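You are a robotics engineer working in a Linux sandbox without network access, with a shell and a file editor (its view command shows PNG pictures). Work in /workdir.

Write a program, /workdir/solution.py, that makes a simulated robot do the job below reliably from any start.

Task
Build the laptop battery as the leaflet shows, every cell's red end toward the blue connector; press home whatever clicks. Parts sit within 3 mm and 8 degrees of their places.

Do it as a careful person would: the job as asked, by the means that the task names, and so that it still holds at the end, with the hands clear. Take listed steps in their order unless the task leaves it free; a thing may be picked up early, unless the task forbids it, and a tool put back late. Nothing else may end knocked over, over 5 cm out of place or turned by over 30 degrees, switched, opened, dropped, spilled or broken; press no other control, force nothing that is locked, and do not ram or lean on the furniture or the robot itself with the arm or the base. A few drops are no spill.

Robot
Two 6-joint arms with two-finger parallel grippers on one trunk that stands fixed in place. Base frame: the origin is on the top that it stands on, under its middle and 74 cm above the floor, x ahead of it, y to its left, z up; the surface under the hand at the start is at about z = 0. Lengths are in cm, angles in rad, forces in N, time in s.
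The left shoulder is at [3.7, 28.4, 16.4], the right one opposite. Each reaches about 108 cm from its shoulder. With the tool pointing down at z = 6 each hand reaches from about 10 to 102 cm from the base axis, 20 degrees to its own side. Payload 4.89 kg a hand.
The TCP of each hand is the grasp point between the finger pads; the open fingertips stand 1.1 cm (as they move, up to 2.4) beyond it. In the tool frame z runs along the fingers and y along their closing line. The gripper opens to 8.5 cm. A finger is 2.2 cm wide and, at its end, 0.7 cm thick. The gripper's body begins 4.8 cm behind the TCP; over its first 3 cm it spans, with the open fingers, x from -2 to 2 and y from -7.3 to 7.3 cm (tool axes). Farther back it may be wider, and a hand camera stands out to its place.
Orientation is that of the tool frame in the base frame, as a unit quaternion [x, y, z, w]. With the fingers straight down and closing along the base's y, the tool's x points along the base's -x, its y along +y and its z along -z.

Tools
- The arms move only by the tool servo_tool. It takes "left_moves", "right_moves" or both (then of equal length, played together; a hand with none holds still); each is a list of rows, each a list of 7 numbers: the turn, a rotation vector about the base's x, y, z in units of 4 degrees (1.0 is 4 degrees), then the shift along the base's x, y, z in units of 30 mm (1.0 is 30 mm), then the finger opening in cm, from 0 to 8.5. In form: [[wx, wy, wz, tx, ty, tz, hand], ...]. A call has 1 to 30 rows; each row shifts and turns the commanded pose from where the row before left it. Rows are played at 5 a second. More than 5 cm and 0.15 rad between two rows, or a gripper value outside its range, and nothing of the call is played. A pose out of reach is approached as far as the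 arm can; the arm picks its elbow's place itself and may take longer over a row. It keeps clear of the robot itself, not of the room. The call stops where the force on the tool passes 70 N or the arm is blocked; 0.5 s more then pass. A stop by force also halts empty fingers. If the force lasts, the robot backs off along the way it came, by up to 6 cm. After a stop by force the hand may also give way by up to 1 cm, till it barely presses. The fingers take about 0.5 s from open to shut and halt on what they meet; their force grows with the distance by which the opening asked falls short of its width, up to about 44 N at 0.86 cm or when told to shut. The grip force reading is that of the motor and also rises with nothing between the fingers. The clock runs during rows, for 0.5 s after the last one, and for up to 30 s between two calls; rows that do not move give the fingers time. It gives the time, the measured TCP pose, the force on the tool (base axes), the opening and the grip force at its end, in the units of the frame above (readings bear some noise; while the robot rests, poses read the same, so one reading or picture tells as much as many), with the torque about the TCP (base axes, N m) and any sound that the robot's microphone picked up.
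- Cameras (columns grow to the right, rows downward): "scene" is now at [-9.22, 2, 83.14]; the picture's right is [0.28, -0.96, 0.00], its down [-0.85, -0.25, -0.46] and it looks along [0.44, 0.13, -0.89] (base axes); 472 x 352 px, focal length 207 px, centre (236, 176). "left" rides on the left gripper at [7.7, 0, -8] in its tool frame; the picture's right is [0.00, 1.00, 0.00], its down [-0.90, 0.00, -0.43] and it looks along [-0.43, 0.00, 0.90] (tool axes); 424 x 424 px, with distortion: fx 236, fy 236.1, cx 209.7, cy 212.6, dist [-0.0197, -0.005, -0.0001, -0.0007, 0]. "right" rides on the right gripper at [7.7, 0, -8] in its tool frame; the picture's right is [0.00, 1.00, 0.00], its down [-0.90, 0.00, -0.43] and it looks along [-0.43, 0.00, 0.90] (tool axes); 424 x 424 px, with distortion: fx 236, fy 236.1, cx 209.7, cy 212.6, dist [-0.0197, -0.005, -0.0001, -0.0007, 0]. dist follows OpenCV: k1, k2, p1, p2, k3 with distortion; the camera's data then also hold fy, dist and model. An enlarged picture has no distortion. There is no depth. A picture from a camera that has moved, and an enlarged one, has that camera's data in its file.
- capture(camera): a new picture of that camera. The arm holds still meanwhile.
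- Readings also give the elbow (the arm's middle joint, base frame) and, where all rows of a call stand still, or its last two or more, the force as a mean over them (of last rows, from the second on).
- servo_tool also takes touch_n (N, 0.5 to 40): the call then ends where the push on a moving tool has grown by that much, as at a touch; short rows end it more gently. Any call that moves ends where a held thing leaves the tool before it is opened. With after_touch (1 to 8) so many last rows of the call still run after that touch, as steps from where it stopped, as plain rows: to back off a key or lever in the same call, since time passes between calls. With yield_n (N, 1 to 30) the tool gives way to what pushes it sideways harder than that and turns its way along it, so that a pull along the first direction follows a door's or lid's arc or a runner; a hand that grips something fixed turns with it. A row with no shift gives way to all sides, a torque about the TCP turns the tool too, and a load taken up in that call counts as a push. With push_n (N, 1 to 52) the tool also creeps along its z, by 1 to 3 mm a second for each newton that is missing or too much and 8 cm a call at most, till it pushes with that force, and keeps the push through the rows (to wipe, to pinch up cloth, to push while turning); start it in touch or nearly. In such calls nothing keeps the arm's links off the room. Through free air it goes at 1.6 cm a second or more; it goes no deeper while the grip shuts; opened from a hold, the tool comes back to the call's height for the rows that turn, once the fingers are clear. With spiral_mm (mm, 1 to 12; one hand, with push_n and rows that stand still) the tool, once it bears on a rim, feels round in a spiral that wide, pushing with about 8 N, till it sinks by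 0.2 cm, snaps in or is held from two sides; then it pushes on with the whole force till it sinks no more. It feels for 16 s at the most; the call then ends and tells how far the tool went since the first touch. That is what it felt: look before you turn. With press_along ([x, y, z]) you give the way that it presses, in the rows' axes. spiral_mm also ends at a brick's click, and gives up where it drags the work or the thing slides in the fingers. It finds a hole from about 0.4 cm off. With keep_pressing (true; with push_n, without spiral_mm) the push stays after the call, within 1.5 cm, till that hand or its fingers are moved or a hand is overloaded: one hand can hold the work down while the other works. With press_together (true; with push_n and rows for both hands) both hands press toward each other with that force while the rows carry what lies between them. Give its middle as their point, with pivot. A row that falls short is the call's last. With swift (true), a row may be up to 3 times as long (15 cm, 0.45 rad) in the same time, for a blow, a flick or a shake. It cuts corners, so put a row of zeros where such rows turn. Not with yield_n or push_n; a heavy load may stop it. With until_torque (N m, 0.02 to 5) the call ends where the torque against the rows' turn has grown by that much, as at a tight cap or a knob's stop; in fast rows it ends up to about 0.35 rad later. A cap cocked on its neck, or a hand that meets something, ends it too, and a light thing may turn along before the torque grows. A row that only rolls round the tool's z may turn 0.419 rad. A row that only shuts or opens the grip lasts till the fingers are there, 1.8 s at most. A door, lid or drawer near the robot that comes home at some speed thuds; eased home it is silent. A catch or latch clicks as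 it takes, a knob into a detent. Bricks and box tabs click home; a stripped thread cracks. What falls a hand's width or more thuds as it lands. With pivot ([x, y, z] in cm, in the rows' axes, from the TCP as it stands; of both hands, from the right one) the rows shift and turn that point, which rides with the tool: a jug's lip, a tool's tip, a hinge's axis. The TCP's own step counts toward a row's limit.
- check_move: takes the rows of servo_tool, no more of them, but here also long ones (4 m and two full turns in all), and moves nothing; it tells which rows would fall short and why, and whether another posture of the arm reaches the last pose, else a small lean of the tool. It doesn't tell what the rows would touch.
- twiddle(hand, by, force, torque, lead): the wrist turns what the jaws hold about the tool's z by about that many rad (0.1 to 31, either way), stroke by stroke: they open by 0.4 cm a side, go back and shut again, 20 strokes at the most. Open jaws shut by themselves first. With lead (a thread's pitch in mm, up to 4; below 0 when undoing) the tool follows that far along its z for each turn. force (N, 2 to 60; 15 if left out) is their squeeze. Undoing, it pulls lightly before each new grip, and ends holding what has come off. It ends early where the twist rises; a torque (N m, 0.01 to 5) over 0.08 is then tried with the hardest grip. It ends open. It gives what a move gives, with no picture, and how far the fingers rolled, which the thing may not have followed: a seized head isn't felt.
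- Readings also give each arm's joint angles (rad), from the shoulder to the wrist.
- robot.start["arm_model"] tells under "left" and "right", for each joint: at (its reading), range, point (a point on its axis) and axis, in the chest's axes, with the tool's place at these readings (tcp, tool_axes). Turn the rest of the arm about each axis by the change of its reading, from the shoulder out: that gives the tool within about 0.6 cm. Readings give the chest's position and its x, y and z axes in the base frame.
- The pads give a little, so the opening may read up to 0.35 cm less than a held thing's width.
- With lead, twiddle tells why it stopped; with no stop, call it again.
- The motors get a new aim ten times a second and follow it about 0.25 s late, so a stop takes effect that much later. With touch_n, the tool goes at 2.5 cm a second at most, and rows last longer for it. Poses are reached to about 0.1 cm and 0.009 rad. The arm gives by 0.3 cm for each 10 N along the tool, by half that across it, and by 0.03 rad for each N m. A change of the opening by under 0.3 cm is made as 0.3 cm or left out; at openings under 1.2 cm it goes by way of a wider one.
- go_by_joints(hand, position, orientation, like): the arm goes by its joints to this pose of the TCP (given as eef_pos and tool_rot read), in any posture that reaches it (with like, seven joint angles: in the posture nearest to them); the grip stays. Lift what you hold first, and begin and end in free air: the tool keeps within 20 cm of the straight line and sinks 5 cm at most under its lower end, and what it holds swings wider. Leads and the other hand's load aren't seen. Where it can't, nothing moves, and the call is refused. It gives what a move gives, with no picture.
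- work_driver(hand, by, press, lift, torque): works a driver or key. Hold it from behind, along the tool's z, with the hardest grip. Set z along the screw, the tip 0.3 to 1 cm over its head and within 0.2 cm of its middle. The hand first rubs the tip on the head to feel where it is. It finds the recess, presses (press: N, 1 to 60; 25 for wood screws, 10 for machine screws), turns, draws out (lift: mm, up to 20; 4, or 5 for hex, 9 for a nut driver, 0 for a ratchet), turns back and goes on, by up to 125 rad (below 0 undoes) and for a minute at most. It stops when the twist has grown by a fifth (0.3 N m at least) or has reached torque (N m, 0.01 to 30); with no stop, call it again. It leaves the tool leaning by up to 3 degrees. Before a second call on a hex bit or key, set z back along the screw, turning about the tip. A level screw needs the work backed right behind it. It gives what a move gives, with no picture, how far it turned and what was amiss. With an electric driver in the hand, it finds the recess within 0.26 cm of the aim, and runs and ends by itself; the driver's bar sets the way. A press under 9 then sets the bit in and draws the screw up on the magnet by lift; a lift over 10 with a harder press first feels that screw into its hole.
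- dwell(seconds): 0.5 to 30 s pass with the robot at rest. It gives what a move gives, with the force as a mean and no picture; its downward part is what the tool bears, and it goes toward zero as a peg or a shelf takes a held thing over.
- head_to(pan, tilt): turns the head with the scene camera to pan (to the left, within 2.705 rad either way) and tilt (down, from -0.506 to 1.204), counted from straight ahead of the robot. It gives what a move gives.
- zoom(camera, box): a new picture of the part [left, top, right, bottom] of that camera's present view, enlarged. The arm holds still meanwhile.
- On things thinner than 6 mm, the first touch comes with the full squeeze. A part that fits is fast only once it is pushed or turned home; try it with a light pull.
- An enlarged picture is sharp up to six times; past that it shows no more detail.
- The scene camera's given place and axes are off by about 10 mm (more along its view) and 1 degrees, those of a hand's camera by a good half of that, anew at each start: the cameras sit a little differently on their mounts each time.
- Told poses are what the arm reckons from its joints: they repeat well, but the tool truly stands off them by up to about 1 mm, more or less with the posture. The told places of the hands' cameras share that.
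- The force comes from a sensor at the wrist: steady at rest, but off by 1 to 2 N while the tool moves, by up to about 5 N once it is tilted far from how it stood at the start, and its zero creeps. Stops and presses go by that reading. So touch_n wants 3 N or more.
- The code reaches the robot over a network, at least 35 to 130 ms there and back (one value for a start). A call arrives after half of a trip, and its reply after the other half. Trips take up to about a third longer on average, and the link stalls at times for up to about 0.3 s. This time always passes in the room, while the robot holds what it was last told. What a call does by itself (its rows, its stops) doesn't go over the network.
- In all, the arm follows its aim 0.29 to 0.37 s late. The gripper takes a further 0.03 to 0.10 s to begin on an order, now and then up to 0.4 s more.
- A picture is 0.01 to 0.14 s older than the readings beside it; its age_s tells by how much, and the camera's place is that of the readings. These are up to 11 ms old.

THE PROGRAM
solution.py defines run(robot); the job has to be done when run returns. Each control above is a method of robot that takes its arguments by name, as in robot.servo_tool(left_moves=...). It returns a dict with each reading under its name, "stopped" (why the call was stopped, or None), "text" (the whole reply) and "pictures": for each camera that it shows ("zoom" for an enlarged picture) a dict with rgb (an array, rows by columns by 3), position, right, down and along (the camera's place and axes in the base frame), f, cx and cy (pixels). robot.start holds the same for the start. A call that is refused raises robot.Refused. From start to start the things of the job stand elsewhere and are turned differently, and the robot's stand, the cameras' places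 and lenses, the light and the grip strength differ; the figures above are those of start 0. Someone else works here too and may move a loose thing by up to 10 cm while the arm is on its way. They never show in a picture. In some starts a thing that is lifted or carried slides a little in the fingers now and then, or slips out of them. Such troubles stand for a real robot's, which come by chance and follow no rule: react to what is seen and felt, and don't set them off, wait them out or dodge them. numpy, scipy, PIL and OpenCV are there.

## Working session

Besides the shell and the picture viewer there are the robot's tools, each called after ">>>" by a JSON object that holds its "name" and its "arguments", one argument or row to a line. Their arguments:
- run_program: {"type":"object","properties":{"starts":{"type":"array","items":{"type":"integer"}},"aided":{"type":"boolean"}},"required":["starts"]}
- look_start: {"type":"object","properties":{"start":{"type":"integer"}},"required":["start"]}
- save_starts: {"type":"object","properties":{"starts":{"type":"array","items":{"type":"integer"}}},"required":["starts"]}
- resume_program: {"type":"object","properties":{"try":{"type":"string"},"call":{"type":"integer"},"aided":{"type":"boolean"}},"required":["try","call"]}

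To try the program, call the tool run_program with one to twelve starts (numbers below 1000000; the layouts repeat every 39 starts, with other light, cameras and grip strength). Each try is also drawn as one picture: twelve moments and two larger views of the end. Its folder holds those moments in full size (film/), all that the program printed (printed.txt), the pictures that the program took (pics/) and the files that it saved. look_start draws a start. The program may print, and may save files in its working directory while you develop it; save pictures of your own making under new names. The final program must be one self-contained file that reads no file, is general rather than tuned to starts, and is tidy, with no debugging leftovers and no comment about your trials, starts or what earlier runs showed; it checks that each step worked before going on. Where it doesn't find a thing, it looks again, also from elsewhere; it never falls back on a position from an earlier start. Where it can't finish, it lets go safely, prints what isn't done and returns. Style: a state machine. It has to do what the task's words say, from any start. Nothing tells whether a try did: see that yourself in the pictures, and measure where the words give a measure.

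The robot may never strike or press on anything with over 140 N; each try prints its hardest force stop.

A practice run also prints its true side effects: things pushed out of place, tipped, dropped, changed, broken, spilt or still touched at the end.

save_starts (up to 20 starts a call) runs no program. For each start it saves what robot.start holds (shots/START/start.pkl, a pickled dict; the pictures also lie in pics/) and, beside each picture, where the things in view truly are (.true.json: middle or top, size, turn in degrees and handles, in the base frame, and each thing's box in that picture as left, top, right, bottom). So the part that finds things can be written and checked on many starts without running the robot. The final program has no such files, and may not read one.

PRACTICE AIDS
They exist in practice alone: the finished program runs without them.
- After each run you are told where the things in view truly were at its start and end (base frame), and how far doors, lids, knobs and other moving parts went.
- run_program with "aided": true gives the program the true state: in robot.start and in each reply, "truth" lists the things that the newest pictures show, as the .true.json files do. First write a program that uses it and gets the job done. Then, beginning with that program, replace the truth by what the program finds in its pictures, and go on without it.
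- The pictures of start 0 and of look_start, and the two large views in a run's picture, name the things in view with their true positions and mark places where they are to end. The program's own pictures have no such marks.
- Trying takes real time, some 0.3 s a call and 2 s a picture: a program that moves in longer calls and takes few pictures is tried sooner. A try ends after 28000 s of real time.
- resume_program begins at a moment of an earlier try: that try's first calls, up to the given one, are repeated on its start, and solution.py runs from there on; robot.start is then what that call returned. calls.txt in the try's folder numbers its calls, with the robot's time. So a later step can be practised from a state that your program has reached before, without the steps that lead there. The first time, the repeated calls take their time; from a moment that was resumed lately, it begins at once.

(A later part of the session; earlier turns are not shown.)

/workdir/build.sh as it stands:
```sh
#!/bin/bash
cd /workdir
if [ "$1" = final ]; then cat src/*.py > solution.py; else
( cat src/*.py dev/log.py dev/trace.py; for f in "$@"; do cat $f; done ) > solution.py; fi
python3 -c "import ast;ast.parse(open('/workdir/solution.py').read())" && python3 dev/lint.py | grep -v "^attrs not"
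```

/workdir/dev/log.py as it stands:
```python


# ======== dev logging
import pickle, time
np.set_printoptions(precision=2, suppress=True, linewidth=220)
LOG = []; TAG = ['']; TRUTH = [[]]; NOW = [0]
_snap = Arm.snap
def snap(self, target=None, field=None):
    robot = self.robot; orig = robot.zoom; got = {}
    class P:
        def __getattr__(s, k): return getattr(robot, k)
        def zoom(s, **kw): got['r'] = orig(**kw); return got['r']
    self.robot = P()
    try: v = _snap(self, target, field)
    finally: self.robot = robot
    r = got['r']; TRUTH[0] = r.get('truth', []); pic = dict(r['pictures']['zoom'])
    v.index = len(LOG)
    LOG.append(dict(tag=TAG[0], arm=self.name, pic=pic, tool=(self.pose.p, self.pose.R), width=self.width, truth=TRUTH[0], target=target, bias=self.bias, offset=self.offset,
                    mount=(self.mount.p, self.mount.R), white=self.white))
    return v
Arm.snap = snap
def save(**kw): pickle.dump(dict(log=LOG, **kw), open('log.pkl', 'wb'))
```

```bash
cd /workdir && cat src/c_vision.py src/d_shell.py
```

```text
# ---------------------------------------------------------------- pictures

HUES = {"red": (3, 20, 0.40), "green": (140, 42, 0.27), "gold": (43, 13, 0.48), "blue": (218, 20, 0.42),
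        "orange": (24, 9, 0.60)}


def ramp(values, middle, width):
    return np.clip((values - middle) / width + 0.5, 0, 1)


class View:
    """One picture with its camera."""

    def __init__(self, picture, arm):
        self.arm = arm
        self.told = Pose(picture["position"] + arm.offset, np.column_stack([picture[k] for k in ("right", "down", "along")]))
        self.f, self.centre = picture["f"], vec(picture["cx"], picture["cy"])
        rgb = cv2.GaussianBlur(picture["rgb"].astype(np.float32) / 255, (0, 0), 0.7)
        if arm.white is None:
            arm.white = self.colour_cast(rgb)
        self.rgb = rgb / arm.white
        self.grey = self.rgb.mean(axis=2)
        self.hue, self.saturation, self.value = cv2.split(cv2.cvtColor(self.rgb, cv2.COLOR_RGB2HSV))
        self.maps, self.blind = {}, np.zeros(self.grey.shape, np.float32)
        self.hide(hand_solids(arm.pose, arm.width)[:FINGER_BOXES], 0.04)

    @staticmethod
    def colour_cast(rgb):
        """The colour of the pale things that fill most of a wide view."""
        pixels = rgb.reshape(-1, 3)
        top = pixels.max(axis=1)
        pale = pixels[(top > np.median(top) * 0.7) & (top < 0.98) & (pixels.min(axis=1) > 0.68 * top)]
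        cast = np.mean(pale / pale.mean(axis=1, keepdims=True), axis=0) if len(pale) else np.ones(3)
        return cast.astype(np.float32)

    @property
    def camera(self):
        return self.told @ self.arm.mount

    def project(self, points):
        q = self.camera.local(points)
        return self.centre + self.f * q[..., :2] / np.maximum(q[..., 2:], 0.1)

    def scale(self, point):
        """Pixels to the cm at a point."""
        return self.f / max(self.camera.local(point)[2], 0.1)

    def rays(self, pixels):
        q = (np.asarray(pixels, float) - self.centre) / self.f
        return np.concatenate([q, np.ones_like(q[..., :1])], axis=-1) @ self.camera.R.T

    def at_height(self, pixels, z):
        rays, origin = self.rays(pixels), self.camera.p
        return origin + rays * ((z - origin[2]) / np.minimum(rays[..., 2:], -0.05))

    def inside(self, pixels, margin=0):
        return np.all((pixels >= margin) & (pixels <= np.array(self.grey.shape[::-1]) - 1 - margin), axis=-1)

    def sample(self, image, pixels):
        return map_coordinates(image, [pixels[..., 1], pixels[..., 0]], order=1, mode="nearest")

    def tint(self, name):
        """How much each pixel has the named colour or shade."""
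        if name not in self.maps:
            self.maps[name] = self.make_tint(name).astype(np.float32)
        return self.maps[name]

    def make_tint(self, name):
        if name == "cell":
            return np.minimum(1, cv2.morphologyEx(self.tint("green") + self.tint("red"), cv2.MORPH_CLOSE, np.ones((5, 5))))
        if name == "circuit":
            hue = cv2.cvtColor(cv2.GaussianBlur(self.rgb, (0, 0), 1.2), cv2.COLOR_RGB2HSV)[..., 0]
            return self.tint("green") * (1 - 0.7 * ramp(hue, 153, 14))
        if name == "bright":
            return np.log(np.maximum(self.rgb.min(axis=2), 0.03)) * 2.2
        if name == "dark":
            return -np.minimum(self.value / np.percentile(self.value, 85), 1) * 1.8
        if name == "pale":
            shrink = 2 / self.scale(self.at_height(vec(212, 212), 1))
            small = cv2.resize(np.clip(self.grey * 200, 1, 255).astype(np.uint8), None, None, shrink, shrink, cv2.INTER_AREA)
            return self.grey * 200 / cv2.resize(cv2.medianBlur(small, 15), self.grey.shape[::-1]) * (self.saturation < 0.25)
        hue, spread, least = HUES[name]
        return ramp(spread - np.abs(wrap(self.hue - hue)), 0, 8) * ramp(self.saturation, least, 0.2) * ramp(self.value, 0.1, 0.08)

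    def mask(self, tint, level, operation=cv2.MORPH_OPEN, pixels=3):
        return cv2.morphologyEx((self.tint(tint) > level).astype(np.uint8), operation, np.ones((pixels, pixels))) > 0

    def covered(self, solids, margin):
        """Which pixels the solids cover."""
        mask = np.zeros(self.grey.shape, np.uint8)
        for solid in solids:
            points = solid.corners(margin)
            if self.camera.local(points)[:, 2].min() > 0.5:
                cv2.fillConvexPoly(mask, cv2.convexHull(self.project(points).round().astype(np.int32)), 1)
        return mask > 0

    def hide(self, solids, margin):
        """Marks the pixels that the solids cover as telling nothing of what is behind them."""
        self.blind[self.covered(solids, margin)] = 1

    def blobs(self, mask, z):
        """The patches of a mask as (middle, area, outline), laid on the level z."""
        count, labels, stats, middles = cv2.connectedComponentsWithStats((mask & (self.blind < 0.5)).astype(np.uint8))
        found = []
        for index in range(1, count):
            if stats[index, cv2.CC_STAT_AREA] >= 4:
                middle, across, down = self.at_height(middles[index] + [[0, 0], [1, 0], [0, 1]], z)
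                area = stats[index, cv2.CC_STAT_AREA] * np.linalg.norm(np.cross(across - middle, down - middle))
                hull = cv2.convexHull(np.argwhere(labels == index)[:, ::-1].astype(np.int32))[:, 0]
                found.append((middle, area, self.at_height(hull, z)))
        return found

    def edges(self, points, pose, tint, sign, reach):
        """Spots on the outline of a convex body, their outward normals, and where the picture has its edge."""
        pixels = self.project(pose(points))
        order = ConvexHull(pixels, qhull_options="QJ").vertices
        nexts = np.roll(order, -1)
        sides = pixels[nexts] - pixels[order]
        lengths = np.maximum(np.linalg.norm(sides, axis=1), 1e-9)
        counts = np.round(lengths / max(5, lengths.sum() / 110)).astype(int)
        counts = np.maximum(counts, (5 if len(order) <= 6 else 1) * (lengths > 2))
        index = np.repeat(np.arange(len(order)), counts)
        share = np.concatenate([np.linspace(0, 1, n + 2)[1:-1] for n in counts])[:, None]
        spots = points[order[index]] * (1 - share) + points[nexts[index]] * share
        normals = sides[index][:, ::-1] * (1, -1) / lengths[index][:, None]
        pixels = self.project(pose(spots))
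        shown = self.inside(pixels, 4) & (self.sample(self.blind, pixels) < 0.5)
        spots, normals, pixels = spots[shown], normals[shown], pixels[shown]
        if not len(spots):
            return spots, normals, pixels, np.zeros(0, bool)
        span = max(2.0, reach * self.scale(pose.p))
        band = int(np.clip(span / 2, 4, 8))
        offsets = np.arange(-int(2 * span) - band, int(2 * span) + band + 1) / 2
        sums = np.cumsum(self.sample(self.tint(tint), pixels[:, None] + offsets[:, None] * normals[:, None]), axis=1)
        steps = (2 * sums[:, band:-band] - sums[:, :-2 * band] - sums[:, 2 * band:]) / band
        steps = sign * steps if sign else np.abs(steps)
        offsets = offsets[band:-band] + 0.25
        best = np.argmax(steps * (1 - 0.35 * (offsets / span) ** 2), axis=1)
        peak = steps[np.arange(len(best)), best]
        near = np.abs(offsets - offsets[best][:, None]) <= band / 2
        weights = np.maximum(steps - 0.6 * peak[:, None], 0) * near + 1e-9 * near
        shift = (weights * offsets).sum(axis=1) / weights.sum(axis=1)
        return spots, normals, pixels + shift[:, None] * normals, peak > 0.25


LEVEL = vec(0.5, 0.5, 0.02, 0.1, 0.1, 10)


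def fit(kind, start, views, spread, frame=np.eye(3), reach=0.5):
    """Moves a model till its outline lies on the edges in the views; gives the pose and the share of the outline found.

    spread tells how far the pose may be from start: in cm along, and in degrees about, the axes of frame.
    """
    spread = np.concatenate([spread[:3], np.radians(spread[3:])])
    delta, support = np.zeros(6), 0.0

    def moved(d):
        return Pose(start.p + frame @ d[:3], Rotation.from_rotvec(frame @ d[3:]).as_matrix() @ start.R)

    for span in (reach, reach, reach / 2, max(reach / 4, 0.08), 0.07):
        pose = moved(delta)
        matches = [(view, *view.edges(points, pose, tint, sign, span))
                   for view in views for points, tint, sign in kind.outlines(view, pose)]
        matches = [m for m in matches if len(m[1])]
        if not matches:
            return start, 0.0
        found = np.concatenate([m[4] for m in matches])
        grain = np.concatenate([np.full(len(m[1]), np.hypot(0.012, 0.5 / m[0].scale(pose.p))) for m in matches])

        def misses(d):
            at = moved(d)
            return np.concatenate([((view.project(at(spots)) - edge) * normals).sum(axis=1) / view.scale(pose.p)
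                                   for view, spots, normals, edge, _ in matches])

        for _ in range(4):
            miss = misses(delta)
            slopes = np.column_stack([(misses(delta + 1e-4 * e) - miss) / 1e-4 for e in np.eye(6)])
            weight = found / (1 + (miss / np.maximum(span / 3, grain)) ** 2) / (8 * grain ** 2)
            normal = slopes.T @ (slopes * weight[:, None]) + np.diag(spread ** -2.0)
            delta = delta - np.linalg.solve(normal, slopes.T @ (weight * miss) + delta / spread ** 2)
        support = np.sum(found * np.exp(-(misses(delta) / (0.03 + 2 * grain)) ** 2)) / max(len(found), 12)
    return moved(delta), support


def outline_merit(view, plane, outline):
    """How well a line of points in the x, y plane of a pose runs along edges in a view, give or take a little shift."""
    shifts = np.array(list(product(np.arange(-10, 11) * 0.015, repeat=2)))
    channels, total = cv2.split(np.log(view.rgb + 0.03)), 0
    for a, b in zip(outline, outline[1:]):
        spots = np.linspace(a, b, round(np.linalg.norm(b - a) / 0.02))[1:-1] + shifts[:, None]
        step = 0.025 * unit(vec(b[1] - a[1], a[0] - b[0]))
        inner, outer = (view.project(plane.p + (spots + side * step) @ plane.R[:, :2].T) for side in (1, -1))
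        contrast = np.linalg.norm([view.sample(channel, inner) - view.sample(channel, outer) for channel in channels], axis=0)
        total = total + np.sqrt(contrast).sum(axis=1)
    return total.max()


def triangulate(view_a, pixels_a, view_b, pixels_b):
    """Where the rays through matched pixels meet, and by how much they miss each other."""
    a, b = view_a.rays(pixels_a), view_b.rays(pixels_b)
    gap = view_b.camera.p - view_a.camera.p
    across = np.cross(a, b)
    square = (across ** 2).sum(axis=1)
    along = (np.cross(gap, b) * across).sum(axis=1) / square
    return view_a.camera.p + a * along[:, None], np.abs(across @ gap) / np.sqrt(square)


def rectangle(outline):
    """Middle, length, width and heading of the smallest rectangle round a level outline."""
    (x, y), (a, b), heading = cv2.minAreaRect(outline[:, :2].astype(np.float32))
    return vec(x, y, outline[0, 2]), max(a, b), min(a, b), heading if a >= b else heading + 90


# ---------------------------------------------------------------- the lower shell
# Its frame: the origin is under its middle, on the board; x runs toward the connector, y toward the
# protection board's channel, z up.

SHELL_SIZE = vec(24.18, 5.6, 1.0)
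FLOOR = WALL = 0.2
MIDDLE_RIB = -0.25
ROWS = (0.85, -1.35)
SLOTS = (-11.175, -4.315, 2.545, 9.405)
BAYS = (-7.745, -0.885, 5.975)
PEGS = (-5.775, 1.085, 7.945)
CROSSES = np.array([(bay + 2.64, row, FLOOR) for bay in BAYS for row in ROWS])
ROUND_ENDS = np.array([(end * u, row, 0.5) for end in (-1, 1) for u in (9.5, 10.5, 11.5, 13.3, 14.1, 15) for row in ROWS])
BOARD_SIZE, BOARD_MIDDLE = vec(68, 27, 1.0), vec(0, 0.5, -0.5)


def find_crosses(view, z, guess=None):
    """The shell's rough pose from the red plus signs on its floor and its dark ends, and the pixel of each whole sign."""
    marks = np.array([middle for middle, area, _ in view.blobs(view.tint("red") > 0.3, z) if 0.06 < area < 0.7])
    lightness = np.minimum(view.value / np.percentile(view.value, 85), 1) - 0.5
    best, spots, most = None, None, 3.5
    for a, b, cross in product(marks, marks, CROSSES[:4]):
        scale = np.linalg.norm(b - a) / (BAYS[1] - BAYS[0])
        if abs(scale - 1) > 0.2:
            continue
        rotation = turn(UP, bearing(b - a))
        pattern = a + scale * (CROSSES - cross) @ rotation.T
        pose = Pose(pattern.mean(axis=0) - rotation @ CROSSES.mean(axis=0), rotation)
        hits = np.sum(np.linalg.norm(pattern[:, None] - marks, axis=2).min(axis=1) < 0.4)
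        ends = view.project(a + scale * (ROUND_ENDS - cross) @ rotation.T)
        beyond = np.sign(np.abs(ROUND_ENDS[:, 0]) - SHELL_SIZE[0] / 2)
        merit = hits + np.mean(view.sample(lightness, ends) * view.inside(ends) * beyond)
        likely = hits > 4 if guess is None else pose.cm_from(guess) < 3.3 and pose.degrees_from(guess) < 15
        if likely and merit > most:
            best, spots, most = pose, pattern, merit
    if best is None:
        return None, {}
    redness = np.maximum(view.rgb[..., 0] - view.rgb[..., 1] - 0.04, 0)
    rows, columns = np.indices(redness.shape)
    found = {}
    for index, cross in enumerate(spots):
        mark = marks[np.argmin(np.linalg.norm(marks - cross, axis=1))]
        pixel, radius = view.project(mark), 0.6 * view.scale(mark)
        if np.linalg.norm(mark - cross) < 0.4 and view.inside(pixel, radius):
            weights = redness * (np.hypot(columns - pixel[0], rows - pixel[1]) < radius)
            weights = np.minimum(weights, 0.6 * weights.max())
            pixel = vec((weights * columns).sum(), (weights * rows).sum()) / weights.sum()
            arms = view.at_height(pixel, mark[2]) + 0.26 * np.array([best.R[:, 0], -best.R[:, 0], best.R[:, 1], -best.R[:, 1]])
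            if view.sample(weights, view.project(arms)).min() > 0.6 * weights.max():
                found[index] = pixel
    return best, found


def solve_mount(arm, sightings, shell):
    """Finds how the camera really sits on the hand, and the shell's pose, from the crosses in several views."""
    def unpack(q):
        return (Pose(q[:3], Rotation.from_rotvec(q[3:6]).as_matrix()),
                Pose(shell.p + q[6:9], turn(UP, q[9]) @ shell.R))

    def misses(q):
        arm.mount, pose = unpack(q)
        seen = [(view.project(pose(CROSSES[i])) - pixel) / view.scale(pose(CROSSES[i]))
                for view, crosses in sightings for i, pixel in crosses.items()]
        return np.concatenate([np.ravel(seen), 0.02 * q[:3], 1.2 * q[3:6]])

    result = least_squares(misses, np.zeros(10), loss="soft_l1", f_scale=0.03, x_scale="jac")
    error = np.sqrt(np.mean(misses(result.x)[:-6] ** 2))
    return unpack(result.x)[1], error


def find_board(views, board):
    """The job board's pose from the white brackets round the shell, in a view from above each end; None if they don't show."""
    shifts, middles = np.array([(u, v, 0) for u, v in product(np.arange(-25, 26) / 10, repeat=2)]), []
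    for end, view in zip((-1, 1), sorted(views, key=lambda view: board.local(view.camera.p)[0])):
        contrasts = []
        for side, (tip, outward) in product((-1, 1), (((10.9, 3.35, 0.5), Y), ((12.65, 1.6, 0.5), X))):
            bar = np.linspace(tip, (12.65, 3.35, 0.5), 8)
            inner, outer = (view.project(board((bar + out * outward) * (end, side, 1) + shifts[:, None])) for out in (0, 0.45))
            contrasts.append(np.mean(np.log((view.sample(view.grey, inner) + 0.02) / (view.sample(view.grey, outer) + 0.02)), axis=1))
        merits = np.min(contrasts, axis=0)
        if merits.max() < 0.12:
            return None
        middles.append(12 * end * X + shifts[merits > 0.85 * merits.max()].mean(axis=0))
    return board @ flat_pose(np.mean(middles, axis=0), bearing(middles[1] - middles[0]))


RIM_SHIFTS = np.arange(-70, 71) / 100


def rim_merits(view, shell, ends, outward):
    """How well a stretch of the shell's rim shows at each of RIM_SHIFTS along outward: as two steps up, and then no more."""
    margin = round(100 * WALL)
    across = np.arange(-70 - margin, 71 + margin) / 100
    pixels = view.project(shell(np.linspace(*ends, 40)[:, None] + across[:, None] * outward))
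    shown = np.all(view.inside(pixels) & (view.sample(view.blind, pixels) < 0.5) | (np.abs(across) > 0.3), axis=1)
    if shown.sum() < 10:
        return np.zeros(len(RIM_SHIFTS))
    shades = np.log(view.sample(view.grey, pixels[shown]) + 0.02)
    steps = np.clip(gaussian_filter1d(np.median(shades, axis=0), 2, order=1) * 100, -4, 4)
    inner, outer, beyond = steps[:-2 * margin], steps[margin:-margin], steps[2 * margin:]
    return np.maximum(0, np.sqrt(np.maximum(inner, 0) * np.maximum(outer, 0)) - np.abs(beyond))


def measure_shell(views, shell):
    """The shell's pose from its rim in a view from above each of its ends; None if too little of the rim shows."""
    length, width, top = SHELL_SIZE * (0.5, 0.5, 1)
    views = sorted(views, key=lambda view: shell.local(view.camera.p)[0])
    for _ in range(2):
        pairs = [[rim_merits(view, shell, [(end * length, v, top) for v in (-1, 1)], end * X) for end, view in zip((-1, 1), views)]]
        pairs += [[rim_merits(view, shell, [(end * u, side * width, top) for u in (6.5, 10)], side * Y) for side in (-1, 1)]
                  for end, view in zip((-1, 1), views)]
        merits = [gaussian_filter1d(low[::-1] + high, 3) * (1 - RIM_SHIFTS ** 2) for low, high in pairs]
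        if min(merit.max() for merit in merits) < 0.3:
            return None
        along, left, right = (RIM_SHIFTS[np.argmax(merit)] for merit in merits)
        shell = shell @ flat_pose((along, (left + right) / 2, 0), np.degrees((right - left) / 16.5))
    return shell


LEAFLET_SIZE, LEAFLET_PANEL, LEAFLET_LEAN = vec(42, 31, 0.6), 8.05, 60


def leaflet_pose(foot, yaw, lean=LEAFLET_LEAN):
    """The leaflet's frame: the origin in the middle of its lower edge, x along that edge, y up the sheet."""
    return Pose(foot, turn(UP, yaw) @ turn(X, lean))


def find_leaflet(view_a, view_b, guess):
    """The leaflet's pose, from the print on it as seen from two places; None if too little of it shows."""
    per_cm = 6
    xs, ys = np.meshgrid(np.arange(-34, 34, 1 / per_cm), np.arange(-3, 30, 1 / per_cm))
    sheet = guess(np.dstack([xs, ys, 0 * xs]))
    images, usable = [], np.ones(xs.shape, bool)
    for view in (view_a, view_b):
        pixels = view.project(sheet)
        usable &= view.inside(pixels, 6) & (view.sample(cv2.dilate(view.blind, np.ones((15, 15))), pixels) < 0.5)
        grey = view.sample(view.grey, pixels)
        images.append(np.clip(128 + 200 * (grey / (cv2.GaussianBlur(grey, (0, 0), 12) + 0.02) - 1), 0, 255).astype(np.uint8))
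    first = cv2.goodFeaturesToTrack(images[0], 500, 0.003, 3, mask=usable.astype(np.uint8))
    if first is None:
        return None
    second = cv2.calcOpticalFlowPyrLK(images[0], images[1], first, None, winSize=(15, 15), maxLevel=2)[0]
    pixels = [view.project(guess(np.column_stack([spots[:, 0] / per_cm + (-34, -3), np.zeros(len(spots))])))
              for view, spots in ((view_a, first), (view_b, second))]
    points, gaps = triangulate(view_a, pixels[0], view_b, pixels[1])
    points = points[(gaps < 0.2) & (points[:, 2] > guess.p[2] + 1.5) & (np.abs(guess.local(points)[:, 2]) < 8)]
    if len(points) < 30:
        return None
    local = guess.local(points)
    terms = np.column_stack([np.ones(len(local)), local[:, 0], local[:, 1]])
    plane = vec(np.median(local[:, 2]), 0, 0)
    for softness in (1.0, 0.3, 0.1):
        plane = least_squares(lambda q: terms @ q - local[:, 2], plane, loss="cauchy", f_scale=softness).x
    on = points[np.abs(terms @ plane - local[:, 2]) < 0.3]
    if len(on) < 30:
        return None
    normal = guess.R @ unit(vec(-plane[1], -plane[2], 1))
    rotation = axes(np.cross(UP, normal), normal)
    middle = on.mean(axis=0)
    return centre_leaflet((view_a, view_b), Pose(middle + rotation[:, 1] * (guess.p[2] - middle[2]) / rotation[2, 1], rotation))


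def centre_leaflet(views, leaflet):
    """The pose slid along the sheet till the lines ruled round its five panels fit; None if they don't all show."""
    xs, ys = np.meshgrid(np.arange(-450, 451) / 10, np.arange(1.5, 14, 0.25))
    grooves = []
    for view in views:
        pixels = view.project(leaflet(np.dstack([xs, ys, 0 * xs])))
        shown = view.inside(pixels, 4) & (view.sample(cv2.dilate(view.blind, np.ones((9, 9))), pixels) < 0.5)
        grooves.append(np.ma.masked_array(gaussian_filter1d(np.log(view.sample(view.grey, pixels) + 0.02), 2.5, order=2), ~shown))
    shifts, lines = np.arange(-240, 241) / 10, 1000 * np.ma.median(np.ma.vstack(grooves), axis=0).filled(0)
    faintest = np.interp(shifts[:, None] + LEAFLET_PANEL * np.arange(-2.5, 3), xs[0], lines).min(axis=1)
    return leaflet.shifted(leaflet.R[:, 0] * shifts[np.argmax(faintest)]) if faintest.max() > 0.8 else None
```

```bash
cd /workdir && ./build.sh final && wc -l solution.py && md5sum solution.py && cp solution.py /tmp/final_v13.py && rm -rf /tmp/src_v13 && cp -r src /tmp/src_v13 && grep -n "open(\|pickle\|truth\|import " solution.py; df -h /workdir | tail -1; du -sh runs
```

```text
unused globals []
attrs never used []
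lines 2615 longest 145
2615 solution.py
d5829a90379781ec79d0aaf6e1f3d1e9  solution.py
2:from functools import lru_cache
3:from itertools import chain, combinations, islice, product
5:import cv2
6:import numpy as np
7:from scipy.ndimage import gaussian_filter1d, map_coordinates
8:from scipy.optimize import least_squares
9:from scipy.spatial import ConvexHull
10:from scipy.spatial.transform import Rotation
/dev/vda        252G  9.2G   72G  12% /
7.7G	runs
```

>>> {"name": "run_program", "arguments": {
  "starts": [28,29,30,31,32,33,34,35,36,37,38,312]
}}

```text
start 28: the program ran to its end; ended at 1394 s after 1102 calls; force stops 0; side effects: none; picture: runs/066_start28/film.png
truly, at the start (base frame, cm): green battery cell middle [17.8, 32.1, 1.9], turned 50.0 degrees; green battery cell middle [32.1, 37.7, 1.9], turned -124.0 degrees; green battery cell middle [28.0, 24.5, 1.9], turned -32.0 degrees; green battery cell middle [39.0, 38.1, 1.9], turned -54.0 degrees; green battery cell middle [42.2, 22.8, 1.9], turned 105.0 degrees; protection board middle [21.8, 5.5, 2.0], turned -90.0 degrees; cell clamp middle [31.5, -12.5, 2.0], turned -82.0 degrees; cell clamp middle [31.5, -17.7, 2.0], turned -100.0 degrees; cell clamp middle [31.5, -22.9, 2.0], turned -86.0 degrees; connector block middle [45.2, -10.6, 1.1], turned -19.0 degrees; thermal fuse middle [40.4, -25.1, 1.4], turned -171.0 degrees; upper battery shell middle [39.5, 5.5, 1.8], turned -90.0 degrees; battery leaflet middle [57.4, 5.3, 13.3], turned -89.0 degrees; lower battery shell middle [29.8, 5.5, 2.2], turned -90.0 degrees; grey job board middle [30.3, 5.5, 1.0], turned -90.0 degrees
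truly, at the end (base frame, cm): green battery cell middle [28.4, 6.4, 2.1], turned -90.0 degrees; green battery cell middle [30.7, 6.5, 2.1], turned -90.0 degrees; connector block middle [30.5, -5.3, 2.5], turned -90.0 degrees; upper battery shell middle [29.9, 5.6, 2.8], turned -90.0 degrees
insert: the part slipped out of the fingers
The battery is built.

start 29: the program ran to its end; ended at 1311 s after 1020 calls; force stops 0; side effects: none; picture: runs/066_start29/film.png
truly, at the start (base frame, cm): green battery cell middle [47.8, 41.2, 1.9], turned -78.0 degrees; green battery cell middle [42.3, 36.5, 1.9], turned 95.0 degrees; green battery cell middle [31.7, 43.6, 1.9], turned -151.0 degrees; green battery cell middle [33.3, 29.8, 1.9], turned 96.0 degrees; green battery cell middle [22.7, 34.7, 1.9], turned 81.0 degrees; green battery cell middle [43.7, 25.6, 1.9], turned -179.0 degrees; protection board middle [26.8, 10.5, 2.0], turned -90.0 degrees; thermal fuse middle [55.8, -15.5, 0.4], turned 37.0 degrees; upper battery shell middle [45.8, 6.0, 1.8], turned 96.0 degrees; battery leaflet middle [61.3, 10.5, 13.3], turned -90.0 degrees
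truly, at the end (base frame, cm): green battery cell middle [33.6, 4.6, 2.1], turned -90.0 degrees; green battery cell middle [35.8, 4.5, 2.1], turned -90.0 degrees; green battery cell middle [35.7, 18.2, 2.1], turned -90.0 degrees; connector block middle [35.5, -0.3, 2.5], turned -90.0 degrees; upper battery shell middle [34.9, 10.6, 2.8], turned -90.0 degrees
insert: the part slipped out of the fingers
insert: the part slipped out of the fingers
The battery is built.

start 30: the program ran to its end; ended at 1364 s after 1353 calls; force stops 0; side effects: none; picture: runs/066_start30/film.png
truly, at the start (base frame, cm): green battery cell middle [22.8, 28.4, 1.9], turned 90.0 degrees; green battery cell middle [42.5, 37.8, 1.9], turned 109.0 degrees; green battery cell middle [28.2, 23.7, 1.9], turned -90.0 degrees; green battery cell middle [33.7, 30.6, 2.1], turned -28.0 degrees; green battery cell middle [33.6, 23.7, 1.9], turned -90.0 degrees; protection board middle [21.8, 5.5, 2.0], turned -90.0 degrees; cell clamp middle [31.5, -12.5, 2.0], turned -82.0 degrees; cell clamp middle [31.5, -17.7, 2.0], turned -100.0 degrees; cell clamp middle [31.5, -22.9, 2.0], turned -86.0 degrees; connector block middle [43.5, -10.2, 1.6], turned 9.0 degrees; thermal fuse middle [46.4, -24.0, 0.4], turned 38.0 degrees; upper battery shell middle [39.5, 5.5, 1.8], turned -90.0 degrees; battery leaflet middle [57.5, 4.0, 13.3], turned -89.0 degrees; lower battery shell middle [29.8, 5.5, 2.2], turned -90.0 degrees; grey job board middle [30.3, 5.5, 1.0], turned -90.0 degrees
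truly, at the end (base frame, cm): contact plate middle [29.7, 9.8, 2.1], turned -90.0 degrees; contact plate middle [29.7, 2.9, 2.1], turned -89.0 degrees; contact plate middle [29.7, -3.9, 2.1], turned -90.0 degrees; green battery cell middle [30.8, -0.4, 2.1], turned -90.0 degrees; green battery cell middle [8.6, 30.8, 0.9], turned -94.0 degrees; green battery cell middle [28.5, 6.4, 2.1], turned -90.0 degrees; green battery cell middle [30.7, 6.3, 2.1], turned -90.0 degrees; green battery cell middle [28.5, 13.2, 2.1], turned -90.0 degrees; green battery cell middle [30.8, 13.2, 2.1], turned -90.0 degrees; protection board middle [21.8, 5.5, 2.0], turned -90.0 degrees; cell clamp middle [31.5, -12.5, 2.0], turned -82.0 degrees; cell clamp middle [31.5, -17.7, 2.0], turned -100.0 degrees; cell clamp middle [31.5, -22.9, 2.0], turned -86.0 degrees; connector block middle [43.5, -10.2, 1.6], turned 9.0 degrees; thermal fuse middle [46.4, -24.0, 0.4], turned 38.0 degrees; upper battery shell middle [39.5, 5.5, 1.8], turned -90.0 degrees
The cell at (6.0, -1.4) cm from the shell's middle could not be put in.
Not done: cell at (6.0, -1.4) cm from the shell's middle; thermal fuse at (10.9, -1.6) cm from the shell's middle; connector at (10.9, 0.6) cm from the shell's middle; protection board at (-0.9, 2.4) cm from the shell's middle; cell clamp at (-5.8, -0.2) cm from the shell's middle; cell clamp at (1.1, -0.2) cm from the shell's middle; cell clamp at (7.9, -0.2) cm from the shell's middle; upper shell at (0.0, 0.0) cm from the shell's middle

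start 31: the program ran to its end; ended at 1281 s after 1005 calls; force stops 0; side effects: none; picture: runs/066_start31/film.png
truly, at the start (base frame, cm): green battery cell middle [23.3, 44.4, 0.9], turned 171.0 degrees; green battery cell middle [13.6, 28.3, 0.9], turned 120.0 degrees; green battery cell middle [42.2, 34.9, 1.9], turned -102.0 degrees; green battery cell middle [28.2, 23.7, 1.9], turned -90.0 degrees; green battery cell middle [37.4, 29.0, 1.9], turned 92.0 degrees; green battery cell middle [33.6, 23.7, 1.9], turned -90.0 degrees; protection board middle [21.8, 5.5, 2.0], turned -90.0 degrees; cell clamp middle [31.5, -12.5, 2.0], turned -82.0 degrees; cell clamp middle [31.5, -17.7, 2.0], turned -100.0 degrees; cell clamp middle [31.5, -22.9, 2.0], turned -86.0 degrees; connector block middle [41.3, -10.3, 1.6], turned 24.0 degrees; upper battery shell middle [39.5, 5.5, 1.8], turned -90.0 degrees; battery leaflet middle [57.9, -2.6, 13.3], turned -89.0 degrees; lower battery shell middle [29.8, 5.5, 2.2], turned -90.0 degrees; grey job board middle [30.3, 5.5, 1.0], turned -90.0 degrees
truly, at the end (base frame, cm): green battery cell middle [28.6, 6.5, 2.1], turned -90.0 degrees; green battery cell middle [30.8, -0.3, 2.1], turned -90.0 degrees; green battery cell middle [30.7, 6.5, 2.1], turned -90.0 degrees; connector block middle [30.5, -5.3, 2.5], turned -90.0 degrees; upper battery shell middle [29.9, 5.6, 2.8], turned -90.0 degrees
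The cell clamp is not where it was expected.
The cell clamp is not where it was expected.
The battery is built.

start 32: the program ran to its end; ended at 1326 s after 964 calls; force stops 0; side effects: none; picture: runs/066_start32/film.png
truly, at the start (base frame, cm): green battery cell middle [43.5, 36.9, 1.9], turned 107.0 degrees; green battery cell middle [33.2, 23.7, 1.9], turned -90.0 degrees; green battery cell middle [41.1, 25.3, 1.9], turned 44.0 degrees; cell clamp middle [36.5, -12.5, 2.0], turned -82.0 degrees; cell clamp middle [36.5, -17.7, 2.0], turned -100.0 degrees; cell clamp middle [36.5, -22.9, 2.0], turned -86.0 degrees; thermal fuse middle [55.7, -27.3, 0.4], turned 94.0 degrees; upper battery shell middle [43.6, 8.4, 1.8], turned 83.0 degrees; battery leaflet middle [60.8, 3.5, 13.3], turned -92.0 degrees; lower battery shell middle [34.8, 5.5, 2.2], turned -90.0 degrees; grey job board middle [35.3, 5.5, 1.0], turned -90.0 degrees; orange cloth middle [33.8, -53.1, 1.7], its own corners [[31.4, -49.2, 0.1], [26.1, -56.9, 0.3], [36.8, -61.6, 0.1], [44.6, -44.0, 0.1]], 29% lying open
truly, at the end (base frame, cm): contact plate middle [34.7, 9.8, 2.1], turned -90.0 degrees; contact plate middle [34.7, 2.9, 2.1], turned -90.0 degrees; contact plate middle [34.7, -4.0, 2.1], turned -90.0 degrees; green battery cell middle [33.5, -0.6, 2.1], turned -90.0 degrees; green battery cell middle [35.8, 13.2, 2.1], turned -90.0 degrees; green battery cell middle [33.6, 6.3, 2.1], turned -90.0 degrees; green battery cell middle [35.8, 6.2, 2.1], turned -90.0 degrees; green battery cell middle [33.5, 13.2, 2.1], turned -89.0 degrees; green battery cell middle [35.8, -0.6, 2.1], turned -90.0 degrees; protection board middle [26.8, 5.5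, 2.0], turned -90.0 degrees; cell clamp middle [36.5, -12.5, 2.0], turned -82.0 degrees; cell clamp middle [36.5, -17.7, 2.0], turned -100.0 degrees; cell clamp middle [36.5, -22.9, 2.0], turned -86.0 degrees; connector block middle [27.8, -8.1, 1.6], turned -151.0 degrees; thermal fuse middle [55.7, -27.3, 0.4], turned 94.0 degrees; upper battery shell middle [43.6, 8.4, 1.8], turned 83.0 degrees
 the right arm was stopped: stopped in row 8 (right hand): the arm was blocked (hand on something outside); the commanded pose is now the measured one
pick: the right arm was stopped: stopped in row 8 (right hand): the arm was blocked (hand on something outside); the commanded pose is now the measured one
pick: the right arm was stopped: stopped in row 8 (right hand): the arm was blocked (hand on something outside); the commanded pose is now the measured one
pick: the right arm was stopped: stopped in row 8 (right hand): the arm was blocked (hand on something outside); the commanded pose is now the measured one
pick: the right arm was stopped: stopped in row 8 (right hand): the arm was blocked (hand on something outside); the commanded pose is now the measured one
pick: the right arm was stopped: stopped in row 8 (right hand): the arm was blocked (hand on something outside); the commanded pose is now the measured one
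pick: the right arm was stopped: stopped in row 8 (right hand): the arm was blocked (hand on something outside); the commanded pose is now the measured one
pick: the right arm was stopped: stopped in row 8 (right hand): the arm was blocked (hand on something outside); the commanded pose is now the measured one
pick: the right arm was stopped: stopped in row 8 (right hand): the arm was blocked (hand on something outside); the commanded pose is now the measured one
pick: the right arm was stopped: stopped in row 8 (right hand): the arm was blocked (hand on something outside); the commanded pose is now the measured one
pick: the right arm was stopped: stopped in row 8 (right hand): the arm was blocked (hand on something outside); the commanded pose is now the measured one
pick: the right arm was stopped: stopped in row 8 (right hand): the arm was blocked (hand on something outside); the commanded pose is now the measured one
pick: the right arm was stopped: stopped in row 8 (right hand): the arm was blocked (hand on something outside); the commanded pose is now the measured one
The thermal fuse at (10.9, -1.6) cm from the shell's middle could not be put in.
Not done: thermal fuse at (10.9, -1.6) cm from the shell's middle; connector at (10.9, 0.6) cm from the shell's middle; protection board at (-0.9, 2.4) cm from the shell's middle; cell clamp at (-5.8, -0.2) cm from the shell's middle; cell clamp at (1.1, -0.2) cm from the shell's middle; cell clamp at (7.9, -0.2) cm from the shell's middle; upper shell at (0.0, 0.0) cm from the shell's middle

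start 33: the program ran to its end; ended at 1324 s after 1019 calls; force stops 0; side effects: none; picture: runs/066_start33/film.png
truly, at the start (base frame, cm): green battery cell middle [21.3, 37.8, 1.9], turned -141.0 degrees; green battery cell middle [17.7, 24.7, 1.9], turned -118.0 degrees; green battery cell middle [33.8, 38.9, 1.9], turned 146.0 degrees; green battery cell middle [28.2, 23.7, 1.9], turned -90.0 degrees; green battery cell middle [39.7, 30.1, 1.9], turned -164.0 degrees; green battery cell middle [33.6, 23.7, 1.9], turned -90.0 degrees; protection board middle [21.8, 5.5, 2.0], turned -90.0 degrees; cell clamp middle [31.5, -12.5, 2.0], turned -82.0 degrees; cell clamp middle [31.5, -17.7, 2.0], turned -100.0 degrees; cell clamp middle [31.5, -22.9, 2.0], turned -86.0 degrees; connector block middle [42.1, -9.8, 1.6], turned 99.0 degrees; thermal fuse middle [39.3, -18.4, 1.4], turned -37.0 degrees; upper battery shell middle [39.3, 10.6, 1.8], turned 89.0 degrees; battery leaflet middle [55.9, 7.0, 13.3], turned -91.0 degrees; lower battery shell middle [29.8, 5.5, 2.2], turned -90.0 degrees; grey job board middle [30.3, 5.5, 1.0], turned -90.0 degrees
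truly, at the end (base frame, cm): green battery cell middle [28.4, -0.4, 2.1], turned -90.0 degrees; green battery cell middle [28.4, 13.4, 2.1], turned -90.0 degrees; connector block middle [30.4, -5.3, 2.5], turned -89.0 degrees; upper battery shell middle [29.8, 5.6, 2.8], turned -90.0 degrees
insert: the part slipped out of the fingers
insert: the part slipped out of the fingers
The cell clamp is not where it was expected.
The cell clamp is not where it was expected.
pick: the part slipped out of the fingers
The battery is built.

start 34: the program ran to its end; ended at 1275 s after 976 calls; force stops 0; side effects: none; picture: runs/066_start34/film.png
truly, at the start (base frame, cm): green battery cell middle [17.9, 34.2, 1.9], turned 77.0 degrees; green battery cell middle [17.6, 24.6, 1.9], turned -106.0 degrees; green battery cell middle [32.8, 34.2, 2.0], turned 63.0 degrees; green battery cell middle [42.2, 23.2, 1.9], turned 65.0 degrees; green battery cell middle [38.7, 31.6, 1.9], turned 75.0 degrees; green battery cell middle [28.2, 26.0, 1.9], turned 93.0 degrees; protection board middle [21.8, 5.5, 2.0], turned -90.0 degrees; cell clamp middle [31.5, -12.5, 2.0], turned -82.0 degrees; connector block middle [39.4, -9.8, 1.6], turned 92.0 degrees; thermal fuse middle [45.8, -26.5, 0.4], turned -3.0 degrees; upper battery shell middle [39.5, 5.5, 1.8], turned -90.0 degrees; battery leaflet middle [57.4, 2.5, 13.3], turned -91.0 degrees; lower battery shell middle [29.8, 5.5, 2.2], turned -90.0 degrees; grey job board middle [30.3, 5.5, 1.0], turned -90.0 degrees
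truly, at the end (base frame, cm): green battery cell middle [28.5, 6.4, 2.1], turned -90.0 degrees; green battery cell middle [30.7, 6.4, 2.1], turned -90.0 degrees; green battery cell middle [28.4, 13.4, 2.1], turned -90.0 degrees; cell clamp middle [29.6, 11.4, 3.2], turned -90.0 degrees; connector block middle [30.5, -5.3, 2.5], turned -90.0 degrees; upper battery shell middle [29.9, 5.6, 2.8], turned -90.0 degrees
The cell is not where it was expected.
The battery is built.

start 35: the program ran to its end; ended at 1295 s after 1033 calls; force stops 0; side effects: none; picture: runs/066_start35/film.png
truly, at the start (base frame, cm): green battery cell middle [33.7, 32.9, 2.0], turned 85.0 degrees; green battery cell middle [39.8, 26.4, 1.9], turned 26.0 degrees; green battery cell middle [41.1, 33.7, 1.9], turned 117.0 degrees; green battery cell middle [33.6, 23.7, 1.9], turned -90.0 degrees; cell clamp middle [31.5, -12.5, 2.0], turned -82.0 degrees; cell clamp middle [31.5, -17.7, 2.0], turned -100.0 degrees; cell clamp middle [31.5, -22.9, 2.0], turned -86.0 degrees; connector block middle [40.3, -9.8, 1.6], turned 57.0 degrees; thermal fuse middle [38.9, -29.7, 0.7], turned 164.0 degrees; upper battery shell middle [39.5, 5.5, 1.8], turned -90.0 degrees; battery leaflet middle [56.4, -0.6, 13.3], turned -88.0 degrees; lower battery shell middle [29.8, 5.5, 2.2], turned -90.0 degrees; grey job board middle [30.3, 5.5, 1.0], turned -90.0 degrees; orange cloth middle [28.8, -53.1, 1.7], its own corners [[26.4, -49.2, 0.1], [21.1, -56.9, 0.3], [31.8, -61.6, 0.1], [39.6, -44.0, 0.1]], 29% lying open
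truly, at the end (base frame, cm): green battery cell middle [28.5, 13.4, 2.1], turned -90.0 degrees; green battery cell middle [30.7, -0.3, 2.1], turned -90.0 degrees; green battery cell middle [28.5, 6.5, 2.1], turned -90.0 degrees; green battery cell middle [30.6, 13.3, 2.1], turned -90.0 degrees; connector block middle [30.4, -5.3, 2.5], turned -90.0 degrees; upper battery shell middle [29.8, 5.6, 2.8], turned -90.0 degrees
set_aside: the part slipped out of the fingers
insert: the part slipped out of the fingers
The thermal fuse is not where it was expected.
The battery is built.

start 36: the program ran to its end; ended at 1311 s after 1045 calls; force stops 0; side effects: none; picture: runs/066_start36/film.png
truly, at the start (base frame, cm): green battery cell middle [38.0, 46.3, 0.9], turned 1.0 degrees; green battery cell middle [43.8, 37.5, 1.9], turned -14.0 degrees; green battery cell middle [39.7, 30.3, 2.1], turned 120.0 degrees; cell clamp middle [36.5, -7.5, 2.0], turned -82.0 degrees; cell clamp middle [36.5, -12.7, 2.0], turned -100.0 degrees; cell clamp middle [36.5, -17.9, 2.0], turned -86.0 degrees; connector block middle [47.5, -11.4, 1.6], turned 82.0 degrees; thermal fuse middle [49.8, -28.8, 0.4], turned 19.0 degrees; upper battery shell middle [44.5, 10.5, 1.8], turned -90.0 degrees; battery leaflet middle [61.4, 11.4, 13.3], turned -88.0 degrees; lower battery shell middle [34.8, 10.5, 2.2], turned -90.0 degrees; grey job board middle [35.3, 10.5, 1.0], turned -90.0 degrees; orange cloth middle [33.8, -48.1, 1.7], its own corners [[31.4, -44.2, 0.1], [26.1, -51.9, 0.3], [36.8, -56.6, 0.1], [44.6, -39.0, 0.1]], 29% lying open
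truly, at the end (base frame, cm): green battery cell middle [33.6, 4.6, 2.1], turned -90.0 degrees; green battery cell middle [35.8, 4.7, 2.1], turned -90.0 degrees; green battery cell middle [35.8, 11.4, 2.1], turned -90.0 degrees; connector block middle [35.5, -0.3, 2.5], turned 90.0 degrees; upper battery shell middle [34.9, 10.6, 2.8], turned -90.0 degrees
pick: the cell seems to have moved
The cell is not where it was expected.
The cell clamp is not where it was expected.
The battery is built.

start 37: the program ran to its end; ended at 1193 s after 952 calls; force stops 0; side effects: none; picture: runs/066_start37/film.png
truly, at the start (base frame, cm): green battery cell middle [45.3, 24.1, 1.9], turned -1.0 degrees; connector block middle [48.2, -12.0, 1.6], turned -8.0 degrees; thermal fuse middle [46.7, -26.7, 1.4], turned 28.0 degrees; upper battery shell middle [44.5, 5.5, 1.8], turned -90.0 degrees; battery leaflet middle [62.5, 4.5, 13.3], turned -93.0 degrees
truly, at the end (base frame, cm): green battery cell middle [33.5, 13.3, 2.1], turned -90.0 degrees; connector block middle [35.5, -5.3, 2.5], turned 90.0 degrees; upper battery shell middle [34.9, 5.6, 2.8], turned -90.0 degrees
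pick: the cell seems to have moved
The cell is not where it was expected.
The thermal fuse is not where it was expected.
The battery is built.

start 38: the program ran to its end; ended at 1250 s after 987 calls; force stops 0; side effects: none; picture: runs/066_start38/film.png
truly, at the start (base frame, cm): green battery cell middle [37.3, 34.5, 1.9], turned 77.0 degrees; green battery cell middle [33.6, 23.7, 1.9], turned -90.0 degrees; cell clamp middle [31.5, -12.5, 2.0], turned -82.0 degrees; cell clamp middle [31.5, -17.7, 2.0], turned -100.0 degrees; cell clamp middle [31.5, -22.9, 2.0], turned -86.0 degrees; connector block middle [37.9, -11.9, 1.6], turned 126.0 degrees; thermal fuse middle [37.1, -20.5, 1.4], turned -174.0 degrees; upper battery shell middle [39.5, 5.5, 1.8], turned -90.0 degrees; battery leaflet middle [56.4, 7.0, 13.3], turned -90.0 degrees; lower battery shell middle [29.8, 5.5, 2.2], turned -90.0 degrees; grey job board middle [30.3, 5.5, 1.0], turned -90.0 degrees
truly, at the end (base frame, cm): green battery cell middle [28.5, 6.4, 2.1], turned -90.0 degrees; green battery cell middle [30.7, 6.5, 2.1], turned -90.0 degrees; connector block middle [30.5, -5.3, 2.5], turned -90.0 degrees; upper battery shell middle [29.9, 5.6, 2.8], turned -90.0 degrees
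The battery is built.

start 312: the program ran to its end; ended at 1307 s after 1048 calls; force stops 0; side effects: none; picture: runs/066_start312/film.png
truly, at the start (base frame, cm): green battery cell middle [22.8, 23.7, 1.9], turned 90.0 degrees; green battery cell middle [42.9, 32.9, 1.9], turned 113.0 degrees; green battery cell middle [28.2, 23.7, 1.9], turned -90.0 degrees; green battery cell middle [22.6, 34.4, 2.1], turned -61.0 degrees; green battery cell middle [33.6, 23.7, 1.9], turned -90.0 degrees; protection board middle [21.8, 5.5, 2.0], turned -90.0 degrees; cell clamp middle [31.5, -12.5, 2.0], turned -82.0 degrees; cell clamp middle [31.5, -17.7, 2.0], turned -100.0 degrees; cell clamp middle [31.5, -22.9, 2.0], turned -86.0 degrees; connector block middle [42.4, -8.7, 1.6], turned 77.0 degrees; thermal fuse middle [42.3, -28.1, 1.4], turned -35.0 degrees; upper battery shell middle [39.5, 5.5, 1.8], turned -90.0 degrees; battery leaflet middle [56.2, 3.6, 13.3], turned -91.0 degrees; lower battery shell middle [29.8, 5.5, 2.2], turned -90.0 degrees; grey job board middle [30.3, 5.5, 1.0], turned -90.0 degrees
truly, at the end (base frame, cm): green battery cell middle [28.5, 6.5, 2.1], turned -90.0 degrees; green battery cell middle [30.7, 6.4, 2.1], turned -90.0 degrees; connector block middle [30.5, -5.3, 2.5], turned 90.0 degrees; upper battery shell middle [29.9, 5.6, 2.8], turned -90.0 degrees
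insert: the part slipped out of the fingers
insert: the part slipped out of the fingers
The thermal fuse is not where it was expected.
The battery is built.
```

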